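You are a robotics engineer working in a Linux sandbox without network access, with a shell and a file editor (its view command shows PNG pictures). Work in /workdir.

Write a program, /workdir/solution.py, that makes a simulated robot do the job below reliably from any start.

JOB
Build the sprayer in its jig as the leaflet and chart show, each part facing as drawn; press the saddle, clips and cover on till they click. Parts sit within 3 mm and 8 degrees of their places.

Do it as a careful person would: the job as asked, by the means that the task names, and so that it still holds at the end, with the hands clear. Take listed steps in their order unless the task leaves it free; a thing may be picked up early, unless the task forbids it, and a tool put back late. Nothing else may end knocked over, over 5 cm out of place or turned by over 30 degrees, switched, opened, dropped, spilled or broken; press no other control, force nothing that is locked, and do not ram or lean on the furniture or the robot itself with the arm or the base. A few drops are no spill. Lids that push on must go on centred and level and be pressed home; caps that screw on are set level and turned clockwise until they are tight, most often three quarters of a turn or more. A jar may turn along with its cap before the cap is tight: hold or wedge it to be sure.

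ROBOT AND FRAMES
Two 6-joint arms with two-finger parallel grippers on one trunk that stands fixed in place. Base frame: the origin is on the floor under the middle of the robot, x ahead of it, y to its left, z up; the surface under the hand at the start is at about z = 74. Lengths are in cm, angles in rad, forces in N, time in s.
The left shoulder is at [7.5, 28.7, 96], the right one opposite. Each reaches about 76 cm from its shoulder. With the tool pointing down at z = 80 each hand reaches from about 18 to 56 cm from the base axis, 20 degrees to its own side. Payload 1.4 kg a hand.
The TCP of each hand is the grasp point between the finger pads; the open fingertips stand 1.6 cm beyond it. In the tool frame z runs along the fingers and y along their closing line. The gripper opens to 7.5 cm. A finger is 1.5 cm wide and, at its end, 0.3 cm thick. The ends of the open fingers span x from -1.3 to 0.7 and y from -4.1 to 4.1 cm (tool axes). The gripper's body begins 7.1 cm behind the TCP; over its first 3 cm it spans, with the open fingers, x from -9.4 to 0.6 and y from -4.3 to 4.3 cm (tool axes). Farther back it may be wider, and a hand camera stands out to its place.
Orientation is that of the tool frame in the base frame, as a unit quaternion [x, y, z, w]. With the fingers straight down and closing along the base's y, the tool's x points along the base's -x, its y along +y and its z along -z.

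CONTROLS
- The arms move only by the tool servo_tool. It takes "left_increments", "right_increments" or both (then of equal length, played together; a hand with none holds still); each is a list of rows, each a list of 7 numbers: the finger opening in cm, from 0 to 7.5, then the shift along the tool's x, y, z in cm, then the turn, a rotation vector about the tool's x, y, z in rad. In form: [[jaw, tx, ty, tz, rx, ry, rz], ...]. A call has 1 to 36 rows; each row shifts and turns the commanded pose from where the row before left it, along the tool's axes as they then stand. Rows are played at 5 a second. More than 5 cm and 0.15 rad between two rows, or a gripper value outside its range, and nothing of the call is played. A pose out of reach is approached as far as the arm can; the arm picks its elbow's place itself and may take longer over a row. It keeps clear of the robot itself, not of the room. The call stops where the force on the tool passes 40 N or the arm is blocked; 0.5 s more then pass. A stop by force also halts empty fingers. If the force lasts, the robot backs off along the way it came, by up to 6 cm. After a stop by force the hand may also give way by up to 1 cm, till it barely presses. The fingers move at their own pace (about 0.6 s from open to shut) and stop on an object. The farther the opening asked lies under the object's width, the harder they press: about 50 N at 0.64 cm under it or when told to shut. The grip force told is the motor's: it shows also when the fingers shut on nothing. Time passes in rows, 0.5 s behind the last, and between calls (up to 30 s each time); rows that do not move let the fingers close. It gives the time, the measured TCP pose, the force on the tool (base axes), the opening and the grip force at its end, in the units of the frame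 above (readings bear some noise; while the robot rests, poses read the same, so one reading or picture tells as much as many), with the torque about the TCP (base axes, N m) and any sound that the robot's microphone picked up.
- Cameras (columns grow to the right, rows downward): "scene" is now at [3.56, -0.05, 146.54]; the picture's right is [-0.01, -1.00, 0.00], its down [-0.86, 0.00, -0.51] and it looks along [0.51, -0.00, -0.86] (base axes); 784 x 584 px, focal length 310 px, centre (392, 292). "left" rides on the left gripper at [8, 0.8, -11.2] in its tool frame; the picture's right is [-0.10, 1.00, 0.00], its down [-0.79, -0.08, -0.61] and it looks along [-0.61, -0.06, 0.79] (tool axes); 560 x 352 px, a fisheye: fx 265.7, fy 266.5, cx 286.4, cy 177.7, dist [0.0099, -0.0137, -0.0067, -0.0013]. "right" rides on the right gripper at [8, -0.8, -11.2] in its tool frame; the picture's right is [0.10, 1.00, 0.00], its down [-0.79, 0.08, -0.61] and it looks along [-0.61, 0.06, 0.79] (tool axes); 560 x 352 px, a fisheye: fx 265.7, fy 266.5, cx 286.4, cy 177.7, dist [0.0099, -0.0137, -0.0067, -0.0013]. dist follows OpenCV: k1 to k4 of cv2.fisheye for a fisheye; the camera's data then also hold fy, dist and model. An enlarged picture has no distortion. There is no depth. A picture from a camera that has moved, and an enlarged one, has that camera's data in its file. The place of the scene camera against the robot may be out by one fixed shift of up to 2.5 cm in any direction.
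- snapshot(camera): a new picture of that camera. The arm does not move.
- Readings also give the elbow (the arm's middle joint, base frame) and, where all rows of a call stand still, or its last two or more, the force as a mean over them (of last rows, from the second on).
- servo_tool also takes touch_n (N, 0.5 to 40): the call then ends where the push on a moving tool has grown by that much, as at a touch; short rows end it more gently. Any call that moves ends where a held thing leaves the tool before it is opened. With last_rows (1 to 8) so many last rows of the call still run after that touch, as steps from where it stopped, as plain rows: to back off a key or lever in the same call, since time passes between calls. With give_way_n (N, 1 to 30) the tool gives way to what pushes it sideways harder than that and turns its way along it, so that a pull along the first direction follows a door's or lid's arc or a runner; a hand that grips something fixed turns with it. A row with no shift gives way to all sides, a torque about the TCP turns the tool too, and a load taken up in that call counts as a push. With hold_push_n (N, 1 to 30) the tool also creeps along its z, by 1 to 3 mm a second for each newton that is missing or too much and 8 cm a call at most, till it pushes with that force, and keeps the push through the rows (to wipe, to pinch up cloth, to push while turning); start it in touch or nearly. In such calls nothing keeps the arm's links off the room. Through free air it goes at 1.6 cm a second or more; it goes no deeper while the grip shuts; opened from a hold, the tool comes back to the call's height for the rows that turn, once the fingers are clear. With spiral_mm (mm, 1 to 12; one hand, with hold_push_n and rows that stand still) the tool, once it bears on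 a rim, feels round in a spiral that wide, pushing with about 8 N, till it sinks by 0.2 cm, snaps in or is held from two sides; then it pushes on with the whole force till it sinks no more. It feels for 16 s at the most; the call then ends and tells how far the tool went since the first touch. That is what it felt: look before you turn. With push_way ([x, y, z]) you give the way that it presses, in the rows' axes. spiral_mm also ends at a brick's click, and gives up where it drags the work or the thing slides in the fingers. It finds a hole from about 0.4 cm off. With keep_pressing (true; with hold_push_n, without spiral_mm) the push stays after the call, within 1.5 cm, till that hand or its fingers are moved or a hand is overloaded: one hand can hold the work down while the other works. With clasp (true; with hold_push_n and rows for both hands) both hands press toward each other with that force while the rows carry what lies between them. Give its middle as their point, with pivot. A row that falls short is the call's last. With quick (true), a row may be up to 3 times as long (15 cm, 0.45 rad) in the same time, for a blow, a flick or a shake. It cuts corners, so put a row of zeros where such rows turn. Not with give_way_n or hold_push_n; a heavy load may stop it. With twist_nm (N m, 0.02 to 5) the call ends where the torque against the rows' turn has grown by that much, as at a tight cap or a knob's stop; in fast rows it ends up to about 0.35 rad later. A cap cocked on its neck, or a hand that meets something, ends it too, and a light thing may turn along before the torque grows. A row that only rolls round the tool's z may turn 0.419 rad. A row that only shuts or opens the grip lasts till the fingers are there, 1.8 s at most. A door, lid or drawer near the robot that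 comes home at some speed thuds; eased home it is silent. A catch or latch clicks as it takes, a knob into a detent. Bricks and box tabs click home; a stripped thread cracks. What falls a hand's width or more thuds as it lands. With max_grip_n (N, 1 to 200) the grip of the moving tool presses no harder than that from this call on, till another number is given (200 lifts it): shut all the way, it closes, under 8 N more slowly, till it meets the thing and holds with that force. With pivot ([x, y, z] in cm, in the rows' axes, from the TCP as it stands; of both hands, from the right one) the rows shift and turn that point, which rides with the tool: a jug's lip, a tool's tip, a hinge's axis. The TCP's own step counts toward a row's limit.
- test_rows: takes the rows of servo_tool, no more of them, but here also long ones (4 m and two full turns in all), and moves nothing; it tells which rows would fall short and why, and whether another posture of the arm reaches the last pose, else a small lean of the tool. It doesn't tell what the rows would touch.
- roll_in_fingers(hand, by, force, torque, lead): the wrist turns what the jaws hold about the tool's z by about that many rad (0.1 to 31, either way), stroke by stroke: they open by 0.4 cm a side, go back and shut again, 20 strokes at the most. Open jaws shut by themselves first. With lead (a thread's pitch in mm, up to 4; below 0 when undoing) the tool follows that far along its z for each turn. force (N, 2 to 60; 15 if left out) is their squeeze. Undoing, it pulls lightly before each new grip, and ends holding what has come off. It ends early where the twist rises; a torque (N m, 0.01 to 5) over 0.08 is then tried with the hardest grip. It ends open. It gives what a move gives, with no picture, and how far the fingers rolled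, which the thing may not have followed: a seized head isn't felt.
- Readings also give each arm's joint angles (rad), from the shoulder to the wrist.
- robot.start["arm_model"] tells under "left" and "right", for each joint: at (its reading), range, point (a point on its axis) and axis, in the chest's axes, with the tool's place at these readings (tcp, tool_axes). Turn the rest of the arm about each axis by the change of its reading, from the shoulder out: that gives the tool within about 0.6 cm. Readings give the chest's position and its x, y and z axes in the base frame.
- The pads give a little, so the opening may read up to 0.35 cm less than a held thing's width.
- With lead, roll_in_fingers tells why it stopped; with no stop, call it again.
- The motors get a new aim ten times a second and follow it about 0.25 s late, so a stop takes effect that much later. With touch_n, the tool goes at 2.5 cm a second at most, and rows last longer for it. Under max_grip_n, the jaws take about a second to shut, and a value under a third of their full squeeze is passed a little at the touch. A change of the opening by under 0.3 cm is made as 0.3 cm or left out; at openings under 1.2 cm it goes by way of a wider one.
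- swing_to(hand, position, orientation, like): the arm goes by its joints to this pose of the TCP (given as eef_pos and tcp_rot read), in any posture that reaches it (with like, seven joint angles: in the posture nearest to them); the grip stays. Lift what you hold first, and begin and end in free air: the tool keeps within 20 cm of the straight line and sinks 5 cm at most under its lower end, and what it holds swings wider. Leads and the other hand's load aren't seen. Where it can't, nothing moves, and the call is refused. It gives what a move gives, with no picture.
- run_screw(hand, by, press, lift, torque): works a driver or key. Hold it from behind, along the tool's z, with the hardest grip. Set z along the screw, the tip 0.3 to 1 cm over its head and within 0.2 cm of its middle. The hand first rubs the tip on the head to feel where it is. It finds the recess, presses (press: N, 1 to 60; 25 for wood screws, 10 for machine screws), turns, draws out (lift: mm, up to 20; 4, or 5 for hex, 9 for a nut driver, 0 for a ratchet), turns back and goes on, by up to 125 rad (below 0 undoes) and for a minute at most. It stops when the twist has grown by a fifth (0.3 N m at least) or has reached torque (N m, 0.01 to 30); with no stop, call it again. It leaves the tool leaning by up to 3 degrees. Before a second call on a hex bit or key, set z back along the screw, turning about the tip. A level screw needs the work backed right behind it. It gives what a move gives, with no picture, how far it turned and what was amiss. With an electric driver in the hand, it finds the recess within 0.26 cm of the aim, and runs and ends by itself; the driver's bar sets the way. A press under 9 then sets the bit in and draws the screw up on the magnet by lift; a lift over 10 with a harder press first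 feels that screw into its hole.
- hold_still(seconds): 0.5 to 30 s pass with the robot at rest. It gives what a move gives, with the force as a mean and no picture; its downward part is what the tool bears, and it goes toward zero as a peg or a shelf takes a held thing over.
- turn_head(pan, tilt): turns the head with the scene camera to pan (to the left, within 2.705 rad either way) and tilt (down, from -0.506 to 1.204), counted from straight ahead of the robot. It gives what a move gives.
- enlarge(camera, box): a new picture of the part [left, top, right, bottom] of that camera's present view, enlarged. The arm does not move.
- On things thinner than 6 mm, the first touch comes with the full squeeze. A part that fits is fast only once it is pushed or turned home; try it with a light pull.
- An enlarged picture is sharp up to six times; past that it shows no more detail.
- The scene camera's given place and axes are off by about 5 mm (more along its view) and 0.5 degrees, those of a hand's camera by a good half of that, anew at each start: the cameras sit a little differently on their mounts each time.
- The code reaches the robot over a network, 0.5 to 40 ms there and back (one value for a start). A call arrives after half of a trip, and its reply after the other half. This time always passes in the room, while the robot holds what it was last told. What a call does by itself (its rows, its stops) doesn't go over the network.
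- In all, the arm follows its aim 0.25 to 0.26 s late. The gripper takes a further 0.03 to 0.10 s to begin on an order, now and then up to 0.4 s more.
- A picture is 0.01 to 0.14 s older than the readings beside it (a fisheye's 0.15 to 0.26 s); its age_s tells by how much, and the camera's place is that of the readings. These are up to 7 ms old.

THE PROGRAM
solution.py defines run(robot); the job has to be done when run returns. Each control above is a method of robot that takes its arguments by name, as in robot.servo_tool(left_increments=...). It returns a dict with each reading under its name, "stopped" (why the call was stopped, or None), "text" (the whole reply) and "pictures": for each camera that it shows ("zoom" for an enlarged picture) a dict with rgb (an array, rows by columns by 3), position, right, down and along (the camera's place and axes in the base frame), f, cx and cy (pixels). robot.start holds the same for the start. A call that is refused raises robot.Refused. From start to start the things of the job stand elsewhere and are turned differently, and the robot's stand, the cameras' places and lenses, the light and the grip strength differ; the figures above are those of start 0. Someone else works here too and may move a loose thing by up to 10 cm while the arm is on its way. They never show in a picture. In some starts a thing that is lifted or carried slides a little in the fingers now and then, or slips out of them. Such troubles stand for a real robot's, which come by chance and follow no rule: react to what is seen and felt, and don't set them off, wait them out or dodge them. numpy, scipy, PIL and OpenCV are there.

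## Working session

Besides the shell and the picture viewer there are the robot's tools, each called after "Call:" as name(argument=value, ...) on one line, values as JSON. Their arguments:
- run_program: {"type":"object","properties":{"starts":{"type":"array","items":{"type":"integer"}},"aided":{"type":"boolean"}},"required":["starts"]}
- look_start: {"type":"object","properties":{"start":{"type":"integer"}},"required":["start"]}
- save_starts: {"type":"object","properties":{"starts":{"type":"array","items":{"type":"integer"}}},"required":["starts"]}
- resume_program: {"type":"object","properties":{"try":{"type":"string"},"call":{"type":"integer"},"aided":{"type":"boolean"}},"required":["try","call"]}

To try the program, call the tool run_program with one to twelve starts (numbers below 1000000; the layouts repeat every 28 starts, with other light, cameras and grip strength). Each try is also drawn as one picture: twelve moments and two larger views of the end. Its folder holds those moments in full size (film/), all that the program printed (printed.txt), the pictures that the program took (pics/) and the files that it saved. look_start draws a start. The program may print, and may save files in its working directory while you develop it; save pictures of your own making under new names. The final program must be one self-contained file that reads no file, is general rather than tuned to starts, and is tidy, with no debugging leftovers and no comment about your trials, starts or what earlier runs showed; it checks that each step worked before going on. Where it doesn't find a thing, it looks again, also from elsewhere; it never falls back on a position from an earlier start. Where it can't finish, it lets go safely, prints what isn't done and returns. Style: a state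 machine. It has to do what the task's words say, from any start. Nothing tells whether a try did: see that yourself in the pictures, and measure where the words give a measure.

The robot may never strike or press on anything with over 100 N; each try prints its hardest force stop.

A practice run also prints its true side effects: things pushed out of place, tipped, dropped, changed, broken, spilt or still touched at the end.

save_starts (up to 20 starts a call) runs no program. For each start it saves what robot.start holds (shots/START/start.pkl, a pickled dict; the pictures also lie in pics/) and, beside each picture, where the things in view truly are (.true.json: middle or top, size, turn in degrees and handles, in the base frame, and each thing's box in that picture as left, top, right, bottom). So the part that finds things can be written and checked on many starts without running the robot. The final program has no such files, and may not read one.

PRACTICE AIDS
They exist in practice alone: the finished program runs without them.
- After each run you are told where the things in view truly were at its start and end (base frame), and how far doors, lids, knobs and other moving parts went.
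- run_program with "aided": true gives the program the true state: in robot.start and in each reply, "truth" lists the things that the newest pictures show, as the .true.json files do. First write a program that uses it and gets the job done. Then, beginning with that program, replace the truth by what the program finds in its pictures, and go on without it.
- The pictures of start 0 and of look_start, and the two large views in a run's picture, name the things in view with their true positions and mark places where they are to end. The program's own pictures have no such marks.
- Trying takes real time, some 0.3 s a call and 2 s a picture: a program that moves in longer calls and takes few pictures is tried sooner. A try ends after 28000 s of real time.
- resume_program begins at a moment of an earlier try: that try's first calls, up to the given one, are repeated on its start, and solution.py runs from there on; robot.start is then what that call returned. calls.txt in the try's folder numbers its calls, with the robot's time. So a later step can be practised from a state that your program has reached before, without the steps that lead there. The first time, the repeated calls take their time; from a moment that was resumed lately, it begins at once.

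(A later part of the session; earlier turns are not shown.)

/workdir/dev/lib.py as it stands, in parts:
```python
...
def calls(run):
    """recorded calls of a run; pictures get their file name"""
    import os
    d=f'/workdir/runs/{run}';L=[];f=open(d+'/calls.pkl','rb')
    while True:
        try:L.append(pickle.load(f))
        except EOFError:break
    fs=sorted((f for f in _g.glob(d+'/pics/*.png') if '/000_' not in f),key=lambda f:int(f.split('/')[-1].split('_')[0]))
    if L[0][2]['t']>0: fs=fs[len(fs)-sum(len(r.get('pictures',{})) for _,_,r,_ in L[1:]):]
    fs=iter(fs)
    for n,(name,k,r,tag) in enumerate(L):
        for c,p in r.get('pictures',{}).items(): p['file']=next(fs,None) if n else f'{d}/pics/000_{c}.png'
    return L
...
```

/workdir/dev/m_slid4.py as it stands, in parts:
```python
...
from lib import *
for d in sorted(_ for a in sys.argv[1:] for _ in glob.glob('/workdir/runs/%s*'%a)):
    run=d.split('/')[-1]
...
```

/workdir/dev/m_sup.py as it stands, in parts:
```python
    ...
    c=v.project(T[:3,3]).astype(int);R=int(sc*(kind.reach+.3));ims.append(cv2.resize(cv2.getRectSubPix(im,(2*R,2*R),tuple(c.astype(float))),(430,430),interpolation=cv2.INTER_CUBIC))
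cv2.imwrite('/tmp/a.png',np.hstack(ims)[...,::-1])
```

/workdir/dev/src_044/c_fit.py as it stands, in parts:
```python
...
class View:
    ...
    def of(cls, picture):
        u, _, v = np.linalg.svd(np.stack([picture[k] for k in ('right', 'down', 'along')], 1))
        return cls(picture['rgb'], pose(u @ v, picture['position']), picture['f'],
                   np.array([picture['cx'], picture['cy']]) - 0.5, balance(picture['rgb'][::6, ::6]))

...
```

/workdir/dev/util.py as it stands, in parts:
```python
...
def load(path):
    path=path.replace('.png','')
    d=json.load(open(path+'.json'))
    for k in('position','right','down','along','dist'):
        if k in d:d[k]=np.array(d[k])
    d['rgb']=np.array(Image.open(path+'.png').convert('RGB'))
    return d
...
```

Call:
run_program(starts=[124,125,126,127,128,129,130,131,132,133,134,135])

```text
start 124: the program ran to its end; ended at 1897 s after 1239 calls; force stops 0; side effects: none; picture: runs/045_start124/film.png
truly, at the start (base frame, cm): lower shell middle [63.3, 32.0, 75.8], turned -91.0 degrees; pump motor middle [45.7, 53.0, 75.8], turned -115.0 degrees; water pump middle [38.5, 4.8, 75.3], turned -97.0 degrees; inline filter middle [40.6, 15.5, 74.9], turned 132.0 degrees; inlet valve middle [45.1, 21.1, 75.0], turned -68.0 degrees; lamp board middle [41.5, 41.8, 76.4], turned -92.0 degrees; brass jet middle [66.3, 51.5, 74.8], turned 66.0 degrees; battery cell middle [52.6, 1.4, 75.9], turned -23.0 degrees; control board middle [44.4, -19.2, 76.1], turned -93.0 degrees; charging board middle [46.6, -25.5, 76.1], turned -93.0 degrees; trigger switch middle [37.9, -15.5, 75.5], turned -3.0 degrees; motor saddle middle [63.6, 17.0, 75.6], turned 40.0 degrees; cell clip middle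 [49.8, -33.4, 75.0], turned -92.0 degrees; cell clip middle [39.4, -44.4, 74.6], turned 144.0 degrees; vented cover middle [62.2, -25.3, 75.3], turned -91.0 degrees; kitting board middle [44.0, 39.3, 75.0], turned -92.0 degrees
truly, at the end (base frame, cm): lower shell middle [55.9, 6.9, 77.3], turned -90.0 degrees; pump motor middle [76.4, 13.1, 75.4], turned -91.0 degrees; water pump middle [62.0, 8.7, 78.1], turned -91.0 degrees; inline filter middle [61.9, 4.6, 78.0], turned 89.0 degrees; inlet valve middle [61.1, 0.9, 78.2], turned -91.0 degrees; lamp board middle [61.8, -1.1, 78.0], turned -91.0 degrees; brass jet middle [61.8, -2.8, 77.9], turned -90.0 degrees; battery cell middle [52.8, 14.5, 78.2], turned 90.0 degrees; control board middle [52.9, 7.9, 78.0], turned -90.0 degrees; charging board middle [47.8, 11.7, 78.0], turned -90.0 degrees; trigger switch middle [58.1, 10.9, 78.3], turned 90.0 degrees; motor saddle middle [62.1, 12.2, 78.5], turned 90.0 degrees; cell clip middle [54.2, 14.5, 78.5], turned 90.0 degrees; cell clip middle [51.2, 14.5, 78.5], turned 89.0 degrees; vented cover middle [62.2, -25.3, 75.3], turned -91.0 degrees; kitting board middle [44.0, 39.3, 75.0], turned -92.0 degrees
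Not done: motor saddle, vented cover

start 125: the program ran to its end; ended at 1352 s after 940 calls; force stops 0; side effects: none; picture: runs/045_start125/film.png
truly, at the start (base frame, cm): lower shell middle [57.6, 34.3, 75.8], turned -88.0 degrees; pump motor middle [34.1, 48.5, 75.3], turned 104.0 degrees; water pump middle [67.0, 4.7, 75.3], turned 141.0 degrees; inline filter middle [45.2, 8.1, 75.9], turned -51.0 degrees; inlet valve middle [43.5, 45.5, 75.0], turned 27.0 degrees; lamp board middle [37.0, 31.7, 76.4], turned -89.0 degrees; brass jet middle [52.0, 5.7, 75.8], turned -9.0 degrees; battery cell middle [49.2, -2.9, 75.9], turned 81.0 degrees; control board middle [37.2, -23.1, 76.1], turned -81.0 degrees; charging board middle [40.7, -28.8, 76.1], turned -81.0 degrees; trigger switch middle [42.0, -44.2, 75.1], turned 147.0 degrees; motor saddle middle [33.0, 12.5, 74.6], turned -131.0 degrees; cell clip middle [55.1, -15.4, 74.6], turned 63.0 degrees; cell clip middle [34.4, -49.0, 74.6], turned -97.0 degrees; vented cover middle [56.6, -33.0, 75.3], turned 92.0 degrees; kitting board middle [39.7, 29.3, 75.0], turned -89.0 degrees
truly, at the end (base frame, cm): lower shell middle [50.8, 2.0, 77.3], turned -91.0 degrees; pump motor middle [56.9, 8.3, 78.0], turned -91.0 degrees; inline filter middle [56.8, -0.4, 78.0], turned -91.0 degrees; inlet valve middle [55.9, -4.1, 78.2], turned -91.0 degrees; lamp board middle [56.7, -6.0, 78.0], turned -91.0 degrees; brass jet middle [56.6, -7.8, 77.9], turned -91.0 degrees; battery cell middle [47.6, 9.6, 78.2], turned 89.0 degrees; control board middle [47.8, 3.0, 78.0], turned -91.0 degrees; charging board middle [42.6, 6.8, 78.0], turned -91.0 degrees; trigger switch middle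 [53.0, 6.0, 78.3], turned 90.0 degrees; motor saddle middle [56.8, 8.7, 78.6], turned 90.0 degrees; cell clip middle [46.1, 9.6, 78.5], turned 87.0 degrees; cell clip middle [49.1, 9.5, 78.5], turned 91.0 degrees; vented cover middle [50.8, 2.0, 79.3], turned -90.0 degrees; kitting board middle [39.7, 29.3, 75.0], turned -89.0 degrees; kitting board middle [37.9, -27.7, 75.0], turned -81.0 degrees
The sprayer is built.

start 126: the program ran to its end; ended at 1551 s after 1127 calls; force stops 0; side effects: none; picture: runs/045_start126/film.png
truly, at the start (base frame, cm): lower shell middle [57.2, 40.9, 75.8], turned -89.0 degrees; pump motor middle [37.6, 26.0, 75.3], turned -165.0 degrees; water pump middle [49.9, 18.7, 76.3], turned 36.0 degrees; inline filter middle [35.0, 7.6, 74.9], turned 47.0 degrees; inlet valve middle [28.0, 39.9, 75.0], turned -32.0 degrees; lamp board middle [35.7, 45.0, 76.4], turned -90.0 degrees; brass jet middle [31.0, 34.3, 74.8], turned 140.0 degrees; battery cell middle [31.9, -33.7, 75.3], turned 151.0 degrees; control board middle [38.3, -13.8, 76.1], turned -90.0 degrees; charging board middle [40.9, -20.0, 76.1], turned -90.0 degrees; trigger switch middle [61.1, -5.0, 75.1], turned -160.0 degrees; motor saddle middle [31.5, 25.4, 74.6], turned 120.0 degrees; cell clip middle [34.9, 0.3, 74.6], turned -130.0 degrees; cell clip middle [34.5, -6.8, 75.4], turned 147.0 degrees; vented cover middle [59.0, -22.0, 75.3], turned -71.0 degrees; kitting board middle [38.3, 42.5, 75.0], turned -90.0 degrees
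truly, at the end (base frame, cm): lower shell middle [50.8, 11.9, 77.3], turned -90.0 degrees; pump motor middle [56.8, 18.3, 78.0], turned -90.0 degrees; water pump middle [56.8, 13.7, 78.1], turned -90.0 degrees; inline filter middle [56.7, 9.6, 78.0], turned 89.0 degrees; inlet valve middle [56.0, 5.9, 78.2], turned -90.0 degrees; lamp board middle [56.7, 3.9, 78.0], turned -91.0 degrees; brass jet middle [56.7, 2.2, 77.9], turned -90.0 degrees; battery cell middle [47.6, 19.4, 78.2], turned 89.0 degrees; control board middle [47.8, 12.9, 78.0], turned -91.0 degrees; charging board middle [42.5, 16.7, 78.0], turned -90.0 degrees; trigger switch middle [53.0, 16.0, 78.3], turned -91.0 degrees; motor saddle middle [56.8, 18.6, 78.6], turned 89.0 degrees; cell clip middle [49.1, 19.5, 78.5], turned 89.0 degrees; cell clip middle [46.1, 19.5, 78.5], turned 89.0 degrees; vented cover middle [50.8, 11.9, 79.3], turned -90.0 degrees; kitting board middle [38.3, 42.5, 75.0], turned -90.0 degrees
The sprayer is built.

start 127: the program ran to its end; ended at 1626 s after 1130 calls; force stops 0; side effects: none; picture: runs/045_start127/film.png
truly, at the start (base frame, cm): lower shell middle [69.7, 24.9, 75.8], turned -93.0 degrees; pump motor middle [41.0, 39.4, 75.3], turned -107.0 degrees; water pump middle [43.8, -3.4, 75.3], turned 163.0 degrees; inline filter middle [42.6, 25.4, 75.4], turned 166.0 degrees; inlet valve middle [65.3, 2.3, 76.0], turned -89.0 degrees; lamp board middle [46.3, 31.5, 76.4], turned -88.0 degrees; brass jet middle [42.7, 1.2, 74.8], turned 23.0 degrees; battery cell middle [49.0, -19.2, 74.9], turned 82.0 degrees; control board middle [48.3, -28.8, 76.1], turned -90.0 degrees; charging board middle [50.9, -35.0, 76.1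], turned -90.0 degrees; trigger switch middle [42.3, -18.3, 75.1], turned -163.0 degrees; motor saddle middle [57.2, -8.5, 75.6], turned -13.0 degrees; cell clip middle [57.4, -55.4, 74.6], turned -147.0 degrees; cell clip middle [39.5, -39.7, 74.6], turned -81.0 degrees; vented cover middle [68.9, -31.5, 75.3], turned -173.0 degrees; kitting board middle [49.0, 29.1, 75.0], turned -88.0 degrees
truly, at the end (base frame, cm): lower shell middle [60.9, -2.9, 77.3], turned -90.0 degrees; pump motor middle [67.0, 3.4, 78.0], turned -90.0 degrees; water pump middle [66.9, -1.2, 78.1], turned -90.0 degrees; inline filter middle [67.0, -5.3, 78.0], turned 90.0 degrees; inlet valve middle [66.2, -9.0, 78.2], turned -90.0 degrees; lamp board middle [67.0, -10.9, 78.0], turned -90.0 degrees; brass jet middle [67.0, -12.7, 77.9], turned -95.0 degrees; battery cell middle [57.7, 4.5, 78.2], turned -90.0 degrees; control board middle [57.9, -2.0, 78.0], turned -90.0 degrees; charging board middle [52.7, 1.8, 78.0], turned -90.0 degrees; trigger switch middle [63.1, 1.0, 78.3], turned -90.0 degrees; motor saddle middle [66.9, 3.8, 78.6], turned -91.0 degrees; cell clip middle [56.2, 4.6, 78.5], turned 91.0 degrees; cell clip middle [59.2, 4.6, 78.5], turned 91.0 degrees; vented cover middle [60.9, -3.0, 79.3], turned -90.0 degrees; kitting board middle [48.3, -33.5, 75.0], turned -90.0 degrees
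Not surely in place: brass jet

start 128: the program ran to its end; ended at 1682 s after 1167 calls; force stops 0; side effects: none; picture: runs/045_start128/film.png
truly, at the start (base frame, cm): lower shell middle [66.3, 29.5, 75.8], turned -90.0 degrees; pump motor middle [50.4, 41.5, 75.8], turned -112.0 degrees; water pump middle [73.4, 6.8, 75.9], turned 41.0 degrees; inline filter middle [44.6, 47.7, 74.9], turned 67.0 degrees; inlet valve middle [52.6, 20.1, 75.8], turned -110.0 degrees; lamp board middle [45.7, 30.0, 76.4], turned -90.0 degrees; brass jet middle [69.1, 14.9, 74.8], turned 54.0 degrees; battery cell middle [43.9, -12.7, 74.9], turned -115.0 degrees; control board middle [48.3, -28.8, 76.1], turned -90.0 degrees; charging board middle [50.9, -35.0, 76.1], turned -90.0 degrees; trigger switch middle [54.8, -34.4, 75.1], turned 115.0 degrees; motor saddle middle [44.4, 7.8, 74.6], turned 128.0 degrees; cell clip middle [49.1, -54.1, 74.6], turned 102.0 degrees; cell clip middle [56.4, -6.3, 75.6], turned -88.0 degrees; vented cover middle [66.3, -34.0, 75.3], turned -90.0 degrees; kitting board middle [48.3, 27.5, 75.0], turned -90.0 degrees
truly, at the end (base frame, cm): lower shell middle [60.9, -2.9, 77.3], turned -90.0 degrees; pump motor middle [66.9, 3.5, 78.0], turned -90.0 degrees; water pump middle [66.9, -1.1, 78.1], turned -90.0 degrees; inline filter middle [66.9, -5.2, 78.0], turned -90.0 degrees; battery cell middle [57.6, 4.6, 78.2], turned -90.0 degrees; control board middle [57.9, -2.0, 78.0], turned -90.0 degrees; charging board middle [52.7, 1.7, 78.0], turned -90.0 degrees; trigger switch middle [63.0, 1.1, 78.3], turned 90.0 degrees; motor saddle middle [66.8, 3.8, 78.6], turned 91.0 degrees; cell clip middle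 [59.1, 4.6, 78.5], turned 91.0 degrees; cell clip middle [56.1, 4.5, 78.5], turned 90.0 degrees; vented cover middle [60.9, -2.9, 79.3], turned -90.0 degrees; kitting board middle [48.3, -33.5, 75.0], turned -90.0 degrees
The sprayer is built.

start 129: the program ran to its end; ended at 1696 s after 1201 calls; force stops 0; side effects: none; picture: runs/045_start129/film.png
truly, at the start (base frame, cm): lower shell middle [51.4, 27.0, 75.8], turned -90.0 degrees; pump motor middle [28.6, 40.6, 76.1], turned 115.0 degrees; water pump middle [43.0, 1.7, 76.3], turned 168.0 degrees; inline filter middle [37.0, 25.3, 75.7], turned -148.0 degrees; inlet valve middle [27.9, 9.4, 75.0], turned 140.0 degrees; lamp board middle [30.1, 33.6, 76.4], turned -98.0 degrees; brass jet middle [48.0, 11.3, 74.8], turned -57.0 degrees; battery cell middle [29.8, -8.3, 74.9], turned 175.0 degrees; control board middle [33.3, -28.8, 76.1], turned -90.0 degrees; charging board middle [36.0, -35.0, 76.1], turned -90.0 degrees; trigger switch middle [36.7, -45.6, 75.9], turned -102.0 degrees; motor saddle middle [47.7, -7.4, 75.6], turned 62.0 degrees; cell clip middle [32.0, -48.9, 74.6], turned 169.0 degrees; cell clip middle [27.5, -16.0, 74.6], turned 74.0 degrees; vented cover middle [52.5, -30.5, 75.3], turned -94.0 degrees; kitting board middle [33.3, -33.5, 75.0], turned -90.0 degrees
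truly, at the end (base frame, cm): lower shell middle [45.7, -3.1, 77.3], turned -91.0 degrees; pump motor middle [51.8, 3.2, 78.0], turned -90.0 degrees; water pump middle [51.7, -1.3, 78.1], turned -91.0 degrees; inline filter middle [51.7, -5.4, 78.0], turned -90.0 degrees; inlet valve middle [50.9, -9.1, 78.2], turned -90.0 degrees; lamp board middle [51.6, -11.1, 78.0], turned -90.0 degrees; brass jet middle [51.5, -12.8, 78.0], turned -95.0 degrees; battery cell middle [42.6, 4.5, 78.2], turned -91.0 degrees; control board middle [42.7, -2.1, 78.0], turned -91.0 degrees; charging board middle [37.6, 1.8, 78.0], turned -91.0 degrees; trigger switch middle [47.9, 0.9, 78.3], turned 89.0 degrees; motor saddle middle [51.8, 3.6, 78.6], turned 90.0 degrees; cell clip middle [44.0, 4.5, 78.5], turned 89.0 degrees; cell clip middle [41.0, 4.5, 78.5], turned -92.0 degrees; vented cover middle [45.7, -3.1, 79.3], turned -91.0 degrees; kitting board middle [33.4, -33.5, 75.0], turned -90.0 degrees
The sprayer is built.

start 130: the program ran to its end; ended at 1572 s after 1053 calls; force stops 0; side effects: none; picture: runs/045_start130/film.png
truly, at the start (base frame, cm): lower shell middle [67.0, 38.9, 75.8], turned -99.0 degrees; pump motor middle [48.2, 29.8, 76.1], turned -67.0 degrees; water pump middle [58.8, 10.4, 76.3], turned -56.0 degrees; inline filter middle [37.5, 2.6, 74.9], turned 63.0 degrees; inlet valve middle [46.1, 58.0, 75.0], turned -39.0 degrees; lamp board middle [40.7, 40.0, 76.4], turned -90.0 degrees; brass jet middle [35.5, 33.9, 74.8], turned 127.0 degrees; battery cell middle [59.1, 2.9, 75.9], turned -59.0 degrees; control board middle [43.3, -18.8, 76.1], turned -90.0 degrees; charging board middle [45.9, -25.0, 76.1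], turned -90.0 degrees; trigger switch middle [50.5, -7.1, 75.7], turned -100.0 degrees; motor saddle middle [62.9, 16.8, 75.6], turned 40.0 degrees; cell clip middle [34.9, -27.3, 74.6], turned -157.0 degrees; cell clip middle [35.8, -3.0, 74.6], turned 114.0 degrees; vented cover middle [67.0, -20.5, 75.3], turned -88.0 degrees; kitting board middle [43.3, -23.5, 75.0], turned -90.0 degrees
truly, at the end (base frame, cm): lower shell middle [56.0, 7.1, 77.3], turned -90.0 degrees; pump motor middle [62.0, 13.4, 78.0], turned -90.0 degrees; water pump middle [61.9, 8.8, 78.1], turned -90.0 degrees; inline filter middle [61.9, 4.7, 78.0], turned 90.0 degrees; inlet valve middle [61.2, 1.0, 78.2], turned -90.0 degrees; lamp board middle [62.0, -0.9, 78.0], turned -91.0 degrees; brass jet middle [62.0, -2.7, 77.9], turned -90.0 degrees; battery cell middle [52.7, 14.5, 78.2], turned -91.0 degrees; control board middle [53.0, 8.0, 78.0], turned -90.0 degrees; charging board middle [47.8, 11.8, 78.0], turned -90.0 degrees; motor saddle middle [62.0, 13.7, 78.6], turned -89.0 degrees; cell clip middle [54.2, 14.6, 78.5], turned 90.0 degrees; cell clip middle [51.2, 14.6, 78.5], turned 90.0 degrees; vented cover middle [56.0, 7.1, 79.3], turned -91.0 degrees; kitting board middle [43.3, 37.4, 75.0], turned -90.0 degrees
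The sprayer is built.

start 131: the program ran to its end; ended at 1395 s after 980 calls; force stops 0; side effects: none; picture: runs/045_start131/film.png
truly, at the start (base frame, cm): lower shell middle [56.1, 41.7, 75.8], turned -105.0 degrees; pump motor middle [40.2, 49.8, 76.1], turned -94.0 degrees; water pump middle [45.6, 12.1, 76.3], turned 31.0 degrees; inline filter middle [67.2, 22.0, 74.9], turned 57.0 degrees; inlet valve middle [31.6, 21.0, 75.0], turned 18.0 degrees; lamp board middle [34.5, 40.3, 76.4], turned -91.0 degrees; brass jet middle [38.3, 36.4, 75.6], turned -90.0 degrees; battery cell middle [33.6, 12.7, 74.9], turned -115.0 degrees; control board middle [36.7, -21.3, 76.1], turned -82.0 degrees; charging board middle [40.2, -27.0, 76.1], turned -82.0 degrees; trigger switch middle [57.6, -3.7, 76.1], turned 173.0 degrees; motor saddle middle [40.7, 24.5, 75.2], turned -88.0 degrees; cell clip middle [51.2, 7.1, 75.6], turned -126.0 degrees; cell clip middle [34.1, -2.9, 74.6], turned 137.0 degrees; vented cover middle [59.0, -23.0, 75.3], turned -89.0 degrees; kitting board middle [37.1, 37.8, 75.0], turned -91.0 degrees
truly, at the end (base frame, cm): lower shell middle [50.8, 7.0, 77.3], turned -91.0 degrees; pump motor middle [56.8, 13.3, 78.0], turned -90.0 degrees; water pump middle [56.7, 8.7, 78.1], turned -92.0 degrees; inline filter middle [56.7, 4.6, 78.0], turned 89.0 degrees; inlet valve middle [56.0, 1.0, 78.2], turned -90.0 degrees; lamp board middle [56.7, -1.0, 78.0], turned -90.0 degrees; brass jet middle [56.6, -2.8, 77.9], turned -89.0 degrees; battery cell middle [47.6, 14.5, 78.2], turned -90.0 degrees; control board middle [47.8, 8.0, 78.0], turned -91.0 degrees; charging board middle [42.6, 11.8,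 78.0], turned -90.0 degrees; motor saddle middle [56.8, 13.7, 78.6], turned 90.0 degrees; cell clip middle [49.1, 14.5, 78.5], turned 89.0 degrees; vented cover middle [50.8, 7.0, 79.3], turned -91.0 degrees; kitting board middle [37.1, 37.8, 75.0], turned -91.0 degrees; kitting board middle [37.3, -25.9, 75.0], turned -82.0 degrees
The sprayer is built.

start 132: the program ran to its end; ended at 1983 s after 1389 calls; force stops 0; side effects: none; picture: runs/045_start132/film.png
truly, at the start (base frame, cm): lower shell middle [68.5, 27.0, 75.8], turned -86.0 degrees; pump motor middle [49.6, 59.2, 75.3], turned 80.0 degrees; water pump middle [40.3, 4.3, 75.3], turned 0.0 degrees; inline filter middle [45.0, 20.6, 74.9], turned -168.0 degrees; inlet valve middle [43.1, 15.9, 75.0], turned 140.0 degrees; lamp board middle [44.5, 40.3, 76.4], turned -89.0 degrees; brass jet middle [42.3, 22.7, 74.8], turned 46.0 degrees; battery cell middle [74.7, -5.6, 75.4], turned 59.0 degrees; control board middle [48.6, -18.7, 76.1], turned -90.0 degrees; charging board middle [51.3, -24.8, 76.1], turned -90.0 degrees; trigger switch middle [45.1, -9.4, 75.5], turned -77.0 degrees; motor saddle middle [57.8, 9.7, 75.6], turned 178.0 degrees; cell clip middle [56.5, -40.9, 74.6], turned -13.0 degrees; cell clip middle [46.0, 0.8, 74.6], turned 133.0 degrees; vented cover middle [70.4, -22.3, 75.3], turned 100.0 degrees; kitting board middle [47.1, 37.9, 75.0], turned -89.0 degrees
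truly, at the end (base frame, cm): lower shell middle [60.9, 6.9, 77.3], turned -90.0 degrees; pump motor middle [67.0, 13.3, 78.0], turned -91.0 degrees; water pump middle [66.9, 8.7, 78.1], turned -91.0 degrees; inline filter middle [66.8, 4.6, 78.0], turned -91.0 degrees; inlet valve middle [66.1, 0.9, 78.2], turned -90.0 degrees; lamp board middle [66.9, -1.0, 78.0], turned -90.0 degrees; brass jet middle [66.8, -2.8, 77.9], turned -90.0 degrees; battery cell middle [57.7, 14.5, 78.2], turned -91.0 degrees; control board middle [57.8, 7.9, 78.0], turned -90.0 degrees; charging board middle [52.7, 11.7, 78.0], turned -91.0 degrees; trigger switch middle [63.0, 10.9, 78.3], turned -91.0 degrees; motor saddle middle [66.9, 13.6, 78.6], turned -89.0 degrees; cell clip middle [56.2, 14.5, 78.5], turned 90.0 degrees; cell clip middle [59.2, 14.5, 78.5], turned 90.0 degrees; vented cover middle [70.3, -22.5, 75.3], turned 101.0 degrees; kitting board middle [47.1, 37.8, 75.0], turned -89.0 degrees
Not done: vented cover

start 133: the program ran to its end; ended at 1306 s after 919 calls; force stops 0; side effects: none; picture: runs/045_start133/film.png
truly, at the start (base frame, cm): lower shell middle [59.8, 39.5, 75.8], turned -82.0 degrees; pump motor middle [47.3, 16.4, 76.3], turned 20.0 degrees; water pump middle [45.5, 56.4, 75.3], turned -136.0 degrees; inline filter middle [45.3, 35.1, 74.9], turned -107.0 degrees; inlet valve middle [29.7, 48.4, 75.6], turned 87.0 degrees; lamp board middle [35.0, 43.8, 76.4], turned -88.0 degrees; brass jet middle [42.4, 47.9, 75.6], turned -70.0 degrees; battery cell middle [38.5, -38.3, 74.9], turned 168.0 degrees; control board middle [37.6, -13.6, 76.1], turned -88.0 degrees; charging board middle [40.4, -19.7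, 76.1], turned -88.0 degrees; trigger switch middle [45.0, -23.4, 75.1], turned -122.0 degrees; motor saddle middle [36.3, 63.5, 74.6], turned -174.0 degrees; cell clip middle [32.3, 4.6, 74.6], turned 111.0 degrees; cell clip middle [33.8, -40.4, 74.6], turned -105.0 degrees; vented cover middle [59.6, -19.7, 75.3], turned -80.0 degrees; kitting board middle [37.7, 41.4, 75.0], turned -88.0 degrees
truly, at the end (base frame, cm): lower shell middle [50.7, 11.9, 77.3], turned -91.0 degrees; water pump middle [56.7, 13.7, 78.1], turned -91.0 degrees; inline filter middle [56.7, 9.5, 78.0], turned -91.0 degrees; inlet valve middle [55.9, 5.8, 78.2], turned -91.0 degrees; lamp board middle [56.6, 3.9, 78.0], turned -91.0 degrees; brass jet middle [56.6, 2.1, 77.9], turned -91.0 degrees; battery cell middle [47.5, 19.5, 78.2], turned -91.0 degrees; control board middle [47.7, 12.9, 78.0], turned -91.0 degrees; charging board middle [42.6, 16.8, 78.0], turned -91.0 degrees; trigger switch middle [52.9, 15.9, 78.3], turned -91.0 degrees; motor saddle middle [56.8, 18.5, 78.6], turned 89.0 degrees; cell clip middle [46.1, 19.5, 78.5], turned 89.0 degrees; cell clip middle [49.1, 19.4, 78.5], turned 91.0 degrees; vented cover middle [50.8, 12.0, 79.3], turned -91.0 degrees; kitting board middle [37.7, 41.4, 75.0], turned -88.0 degrees
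The sprayer is built.

start 134: the program ran to its end; ended at 1328 s after 938 calls; force stops 0; side effects: none; picture: runs/045_start134/film.png
truly, at the start (base frame, cm): lower shell middle [55.7, 36.0, 75.8], turned -88.0 degrees; pump motor middle [41.8, 49.5, 76.1], turned 119.0 degrees; water pump middle [35.2, 32.6, 76.0], turned 65.0 degrees; inline filter middle [34.0, 22.2, 74.9], turned -59.0 degrees; inlet valve middle [58.1, 53.4, 75.0], turned -63.0 degrees; lamp board middle [35.8, 47.9, 76.4], turned -90.0 degrees; brass jet middle [48.7, 14.3, 75.8], turned -14.0 degrees; battery cell middle [63.8, 7.4, 75.5], turned -77.0 degrees; control board middle [37.1, -14.7, 76.1], turned -93.0 degrees; charging board middle [39.4, -21.0, 76.1], turned -93.0 degrees; trigger switch middle [53.2, -0.3, 76.1], turned -74.0 degrees; motor saddle middle [37.3, 59.1, 75.0], turned 135.0 degrees; cell clip middle [36.4, 19.6, 74.6], turned -14.0 degrees; cell clip middle [32.0, -6.3, 75.2], turned 99.0 degrees; vented cover middle [60.8, -21.6, 75.3], turned -100.0 degrees; kitting board middle [38.4, 45.4, 75.0], turned -90.0 degrees
truly, at the end (base frame, cm): lower shell middle [51.0, 11.9, 77.3], turned -90.0 degrees; pump motor middle [57.0, 18.3, 78.0], turned -90.0 degrees; water pump middle [57.0, 13.7, 78.1], turned -90.0 degrees; inline filter middle [57.0, 9.6, 78.0], turned -90.0 degrees; lamp board middle [56.9, 4.0, 78.0], turned -91.0 degrees; control board middle [48.0, 12.9, 78.0], turned -90.0 degrees; charging board middle [42.7, 16.6, 78.0], turned -91.0 degrees; trigger switch middle [53.1, 15.9, 78.3], turned 89.0 degrees; motor saddle middle [57.0, 18.6, 78.6], turned 90.0 degrees; cell clip middle [49.2, 19.5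, 78.5], turned 88.0 degrees; cell clip middle [46.2, 19.5, 78.5], turned 90.0 degrees; vented cover middle [51.0, 12.0, 79.4], turned -91.0 degrees; kitting board middle [38.4, 45.4, 75.0], turned -90.0 degrees
The sprayer is built.

start 135: the program ran to its end; ended at 1388 s after 974 calls; force stops 0; side effects: none; picture: runs/045_start135/film.png
truly, at the start (base frame, cm): lower shell middle [66.3, 23.3, 75.8], turned -96.0 degrees; pump motor middle [37.5, 41.7, 75.3], turned -54.0 degrees; water pump middle [57.5, -7.8, 76.3], turned 64.0 degrees; inline filter middle [70.4, -5.6, 74.9], turned -38.0 degrees; inlet valve middle [35.9, 10.4, 75.0], turned -44.0 degrees; lamp board middle [41.8, 23.4, 76.4], turned -91.0 degrees; brass jet middle [37.4, -10.5, 74.8], turned -80.0 degrees; battery cell middle [38.2, 3.6, 74.9], turned -141.0 degrees; control board middle [43.3, -33.9, 76.1], turned -92.0 degrees; charging board middle [45.8, -40.1, 76.1], turned -92.0 degrees; trigger switch middle [59.8, -54.3, 75.1], turned -5.0 degrees; motor saddle middle [36.0, 18.1, 74.6], turned -141.0 degrees; cell clip middle [48.7, -41.4, 75.4], turned -63.0 degrees; cell clip middle [49.5, -36.4, 75.1], turned -113.0 degrees; vented cover middle [62.0, -37.2, 75.3], turned -91.0 degrees; kitting board middle [44.4, 20.9, 75.0], turned -91.0 degrees
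truly, at the end (base frame, cm): lower shell middle [55.8, -8.0, 77.3], turned -91.0 degrees; pump motor middle [61.8, -1.7, 78.0], turned -90.0 degrees; water pump middle [61.8, -6.3, 78.1], turned -91.0 degrees; inline filter middle [61.7, -10.3, 78.0], turned -90.0 degrees; inlet valve middle [61.0, -14.1, 78.2], turned -91.0 degrees; lamp board middle [61.7, -16.0, 78.0], turned -90.0 degrees; brass jet middle [61.7, -17.8, 77.9], turned -91.0 degrees; battery cell middle [52.6, -0.5, 78.2], turned -91.0 degrees; control board middle [52.8, -7.1, 78.0], turned -91.0 degrees; charging board middle [47.6, -3.2, 78.0], turned -91.0 degrees; trigger switch middle [57.9, -4.1, 78.3], turned 89.0 degrees; motor saddle middle [61.8, -1.4, 78.6], turned -90.0 degrees; cell clip middle [51.1, -0.5, 78.5], turned 90.0 degrees; cell clip middle [54.1, -0.5, 78.5], turned 90.0 degrees; vented cover middle [55.8, -8.1, 79.3], turned -90.0 degrees; kitting board middle [43.2, -38.6, 75.0], turned -92.0 degrees
The sprayer is built.
```

```bash
cd /workdir/runs/045_start124; ls; ls pics | wc -l; head -5 calls.txt; tail -3 calls.txt; ls film; ls pics | tail -5; cat printed.txt | head
```

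```text
calls.txt
film
film.png
pics
printed.txt
solution.py
884
1 1.1 s turn_head
2 4.3 s servo_tool
3 6.2 s servo_tool
4 6.2 s snapshot
5 6.3 s enlarge
1237 1892.6 s servo_tool
1238 1892.6 s enlarge
1239 1897.0 s servo_tool
00_0s.png
01_51s.png
02_135s.png
03_254s.png
04_391s.png
05_597s.png
06_871s.png
07_1078s.png
08_1328s.png
09_1513s.png
10_1734s.png
11_1897s.png
983_zoom.png
989_zoom.json
989_zoom.png
994_zoom.json
994_zoom.png
Not done: motor saddle, vented cover
```

View /workdir/runs/045_start124/film.png

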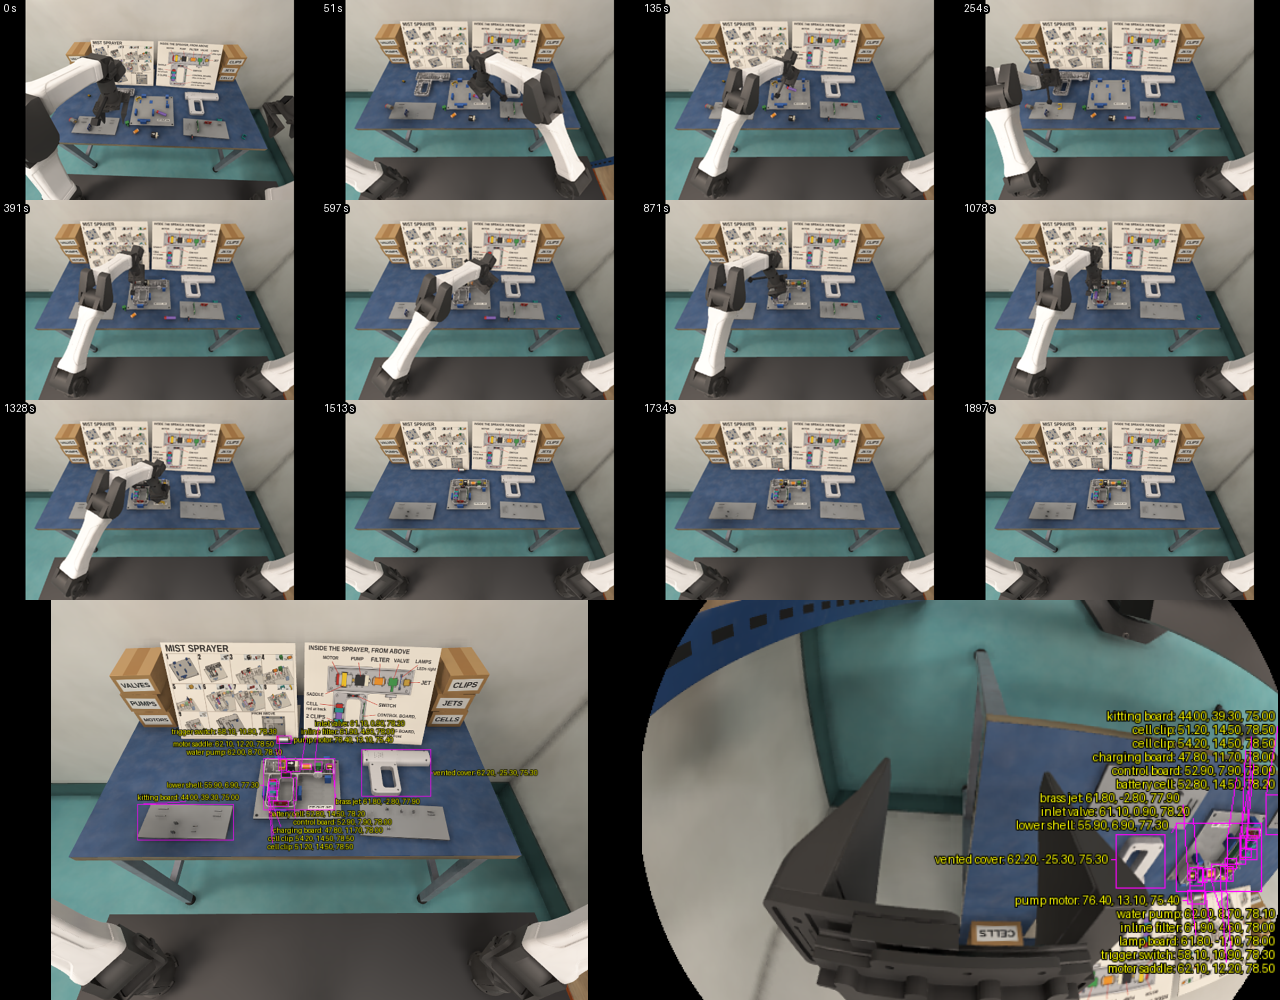

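```bash
cd /workdir/dev; cat > cs.py <<'EOF'
# contact sheet of a run's pictures: cs.py run from to cols px [step]
import sys,glob,cv2,numpy as np,json
run,a,b,cols,px=sys.argv[1],*map(int,sys.argv[2:6]);step=int(sys.argv[6]) if len(sys.argv)>6 else 1
d=glob.glob('/workdir/runs/%s*'%run)[0]
calls=[l.split() for l in open(d+'/calls.txt')]
pc=[c for c in calls if c[3] in('enlarge','snapshot')]
fs=sorted((f for f in glob.glob(d+'/pics/*.png') if '/000_' not in f),key=lambda f:int(f.split('/')[-1].split('_')[0]))
print(len(pc),len(fs))
ims=[]
for f in fs:
    n=int(f.split('/')[-1].split('_')[0])
    if a<=n<=b:
        j=json.load(open(f[:-4]+'.json'))
        if j['position'][2]>130: continue
        im=cv2.imread(f);im=cv2.resize(im,(px,int(px*im.shape[0]/im.shape[1])),interpolation=cv2.INTER_AREA)
        c=np.zeros((px,px,3),np.uint8);c[:min(px,len(im))]=im[:px]
        t=[x[1] for x in calls if int(x[0])==n]
        cv2.putText(c,'%d t%s'%(n,t[0].split('.')[0] if t else ''),(2,12),0,.42,(0,255,255),1);ims.append(c)
ims=ims[::step]
while len(ims)%cols: ims.append(ims[0]*0)
cv2.imwrite('/tmp/a.png',np.vstack([np.hstack(ims[i:i+cols]) for i in range(0,len(ims),cols)]))
print(len(ims))
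EOF
cat ../runs/045_start124/pics/989_zoom.json; sed -n 985,990p ../runs/045_start124/calls.txt; python3 cs.py 045_start124 850 1240 8 160
```

```text
{"position": [65.14, 27.47, 82.68], "right": [0.9373, -0.0552, 0.3442], "down": [-0.3403, 0.0684, 0.9379], "along": [-0.0753, -0.9961, 0.0453], "f": 914.6, "cx": 256.9, "cy": 370.6, "age_s": 0.235}985 1364.9 s servo_tool
986 1364.9 s enlarge
987 1365.0 s enlarge
988 1374.3 s servo_tool
989 1374.3 s enlarge
990 1374.4 s enlarge
439 439
120
```

View /tmp/a.png

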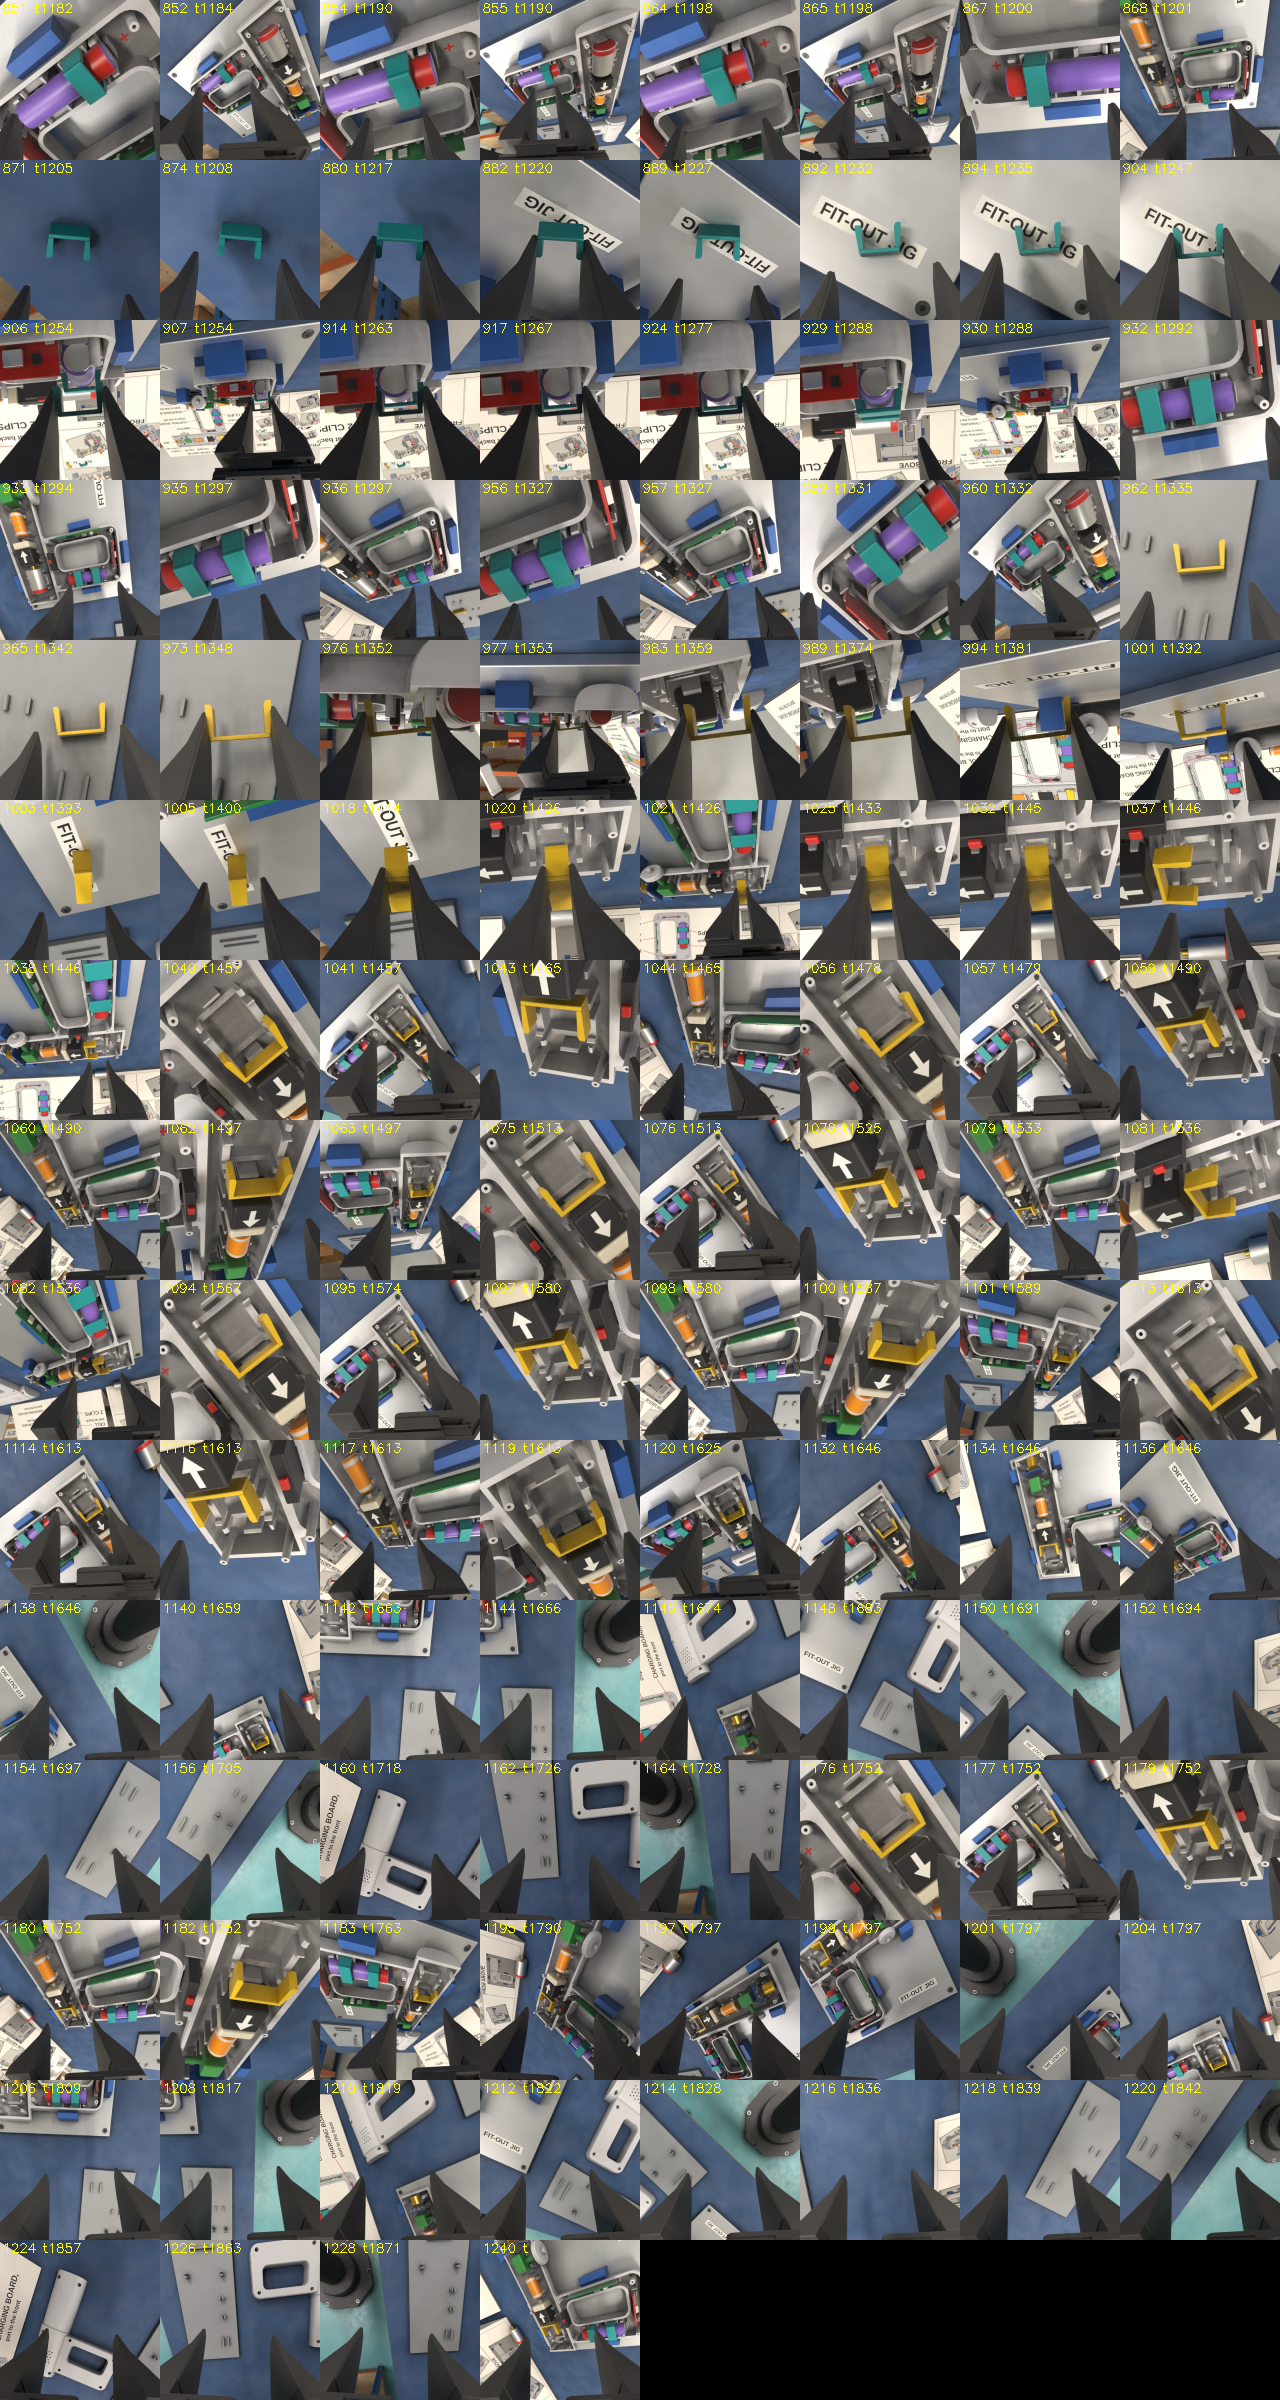

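```bash
cd /workdir/dev; sed -n 958,1000p ../runs/045_start124/calls.txt | tr '\n' ';'; for n in 965 973 976 977 983 989 994; do cat ../runs/045_start124/pics/${n}_zoom.json; echo; done; python3 cs.py 045_start124 973 994 3 430
```

```text
958 1329.4 s servo_tool;959 1331.3 s servo_tool;960 1332.3 s servo_tool;961 1333.2 s servo_tool;962 1335.7 s servo_tool;963 1337.5 s servo_tool;964 1337.5 s enlarge;965 1342.3 s servo_tool;966 1342.3 s enlarge;967 1342.4 s enlarge;968 1344.3 s servo_tool;969 1345.2 s servo_tool;970 1346.8 s servo_tool;971 1346.8 s enlarge;972 1348.0 s servo_tool;973 1348.9 s servo_tool;974 1350.7 s servo_tool;975 1351.6 s servo_tool;976 1352.5 s servo_tool;977 1353.5 s servo_tool;978 1353.5 s enlarge;979 1354.5 s servo_tool;980 1356.0 s servo_tool;981 1358.0 s servo_tool;982 1359.7 s servo_tool;983 1359.7 s enlarge;984 1359.8 s enlarge;985 1364.9 s servo_tool;986 1364.9 s enlarge;987 1365.0 s enlarge;988 1374.3 s servo_tool;989 1374.3 s enlarge;990 1374.4 s enlarge;991 1381.1 s servo_tool;992 1381.1 s snapshot;993 1381.2 s enlarge;994 1381.2 s enlarge;995 1381.2 s enlarge;996 1381.3 s enlarge;997 1381.3 s enlarge;998 1381.3 s enlarge;999 1381.4 s enlarge;1000 1381.4 s enlarge;{"position": [45.74, 33.28, 91.47], "right": [0.9931, 0.1165, 0.0175], "down": [0.1156, -0.9922, 0.0449], "along": [0.0226, -0.0426, -0.9989], "f": 784.9, "cx": 260.9, "cy": 404.3, "age_s": 0.214}
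{"position": [45.63, 34.42, 92.66], "right": [0.9926, 0.1191, 0.0269], "down": [0.118, -0.9922, 0.04], "along": [0.0315, -0.0364, -0.9989], "f": 915.4, "cx": 256.7, "cy": 356.6, "age_s": 0.212}
{"position": [60.24, 28.24, 81.02], "right": [0.9929, -0.0506, 0.1074], "down": [-0.1066, 0.0193, 0.9941], "along": [-0.0523, -0.9985, 0.0138], "f": 916.1, "cx": 256.9, "cy": 353.0, "age_s": 0.22}
{"position": [60.24, 28.24, 81.02], "right": [0.9929, -0.0506, 0.1074], "down": [-0.1066, 0.0193, 0.9941], "along": [-0.0524, -0.9985, 0.0138], "f": 387.8, "cx": 305.3, "cy": 323.7, "age_s": 0.223}
{"position": [64.94, 27.75, 82.62], "right": [0.9434, -0.045, 0.3285], "down": [-0.3272, 0.0327, 0.9444], "along": [-0.0533, -0.9984, 0.0161], "f": 914.6, "cx": 256.9, "cy": 366.9, "age_s": 0.231}
{"position": [65.14, 27.47, 82.68], "right": [0.9373, -0.0552, 0.3442], "down": [-0.3403, 0.0684, 0.9379], "along": [-0.0753, -0.9961, 0.0453], "f": 914.6, "cx": 256.9, "cy": 370.6, "age_s": 0.235}
{"position": [34.63, 2.49, 78.79], "right": [0.3363, 0.9398, 0.0618], "down": [-0.1679, -0.0047, 0.9858], "along": [0.9266, -0.3419, 0.1563], "f": 914.6, "cx": 256.9, "cy": 370.6, "age_s": 0.214}
439 439
6
```

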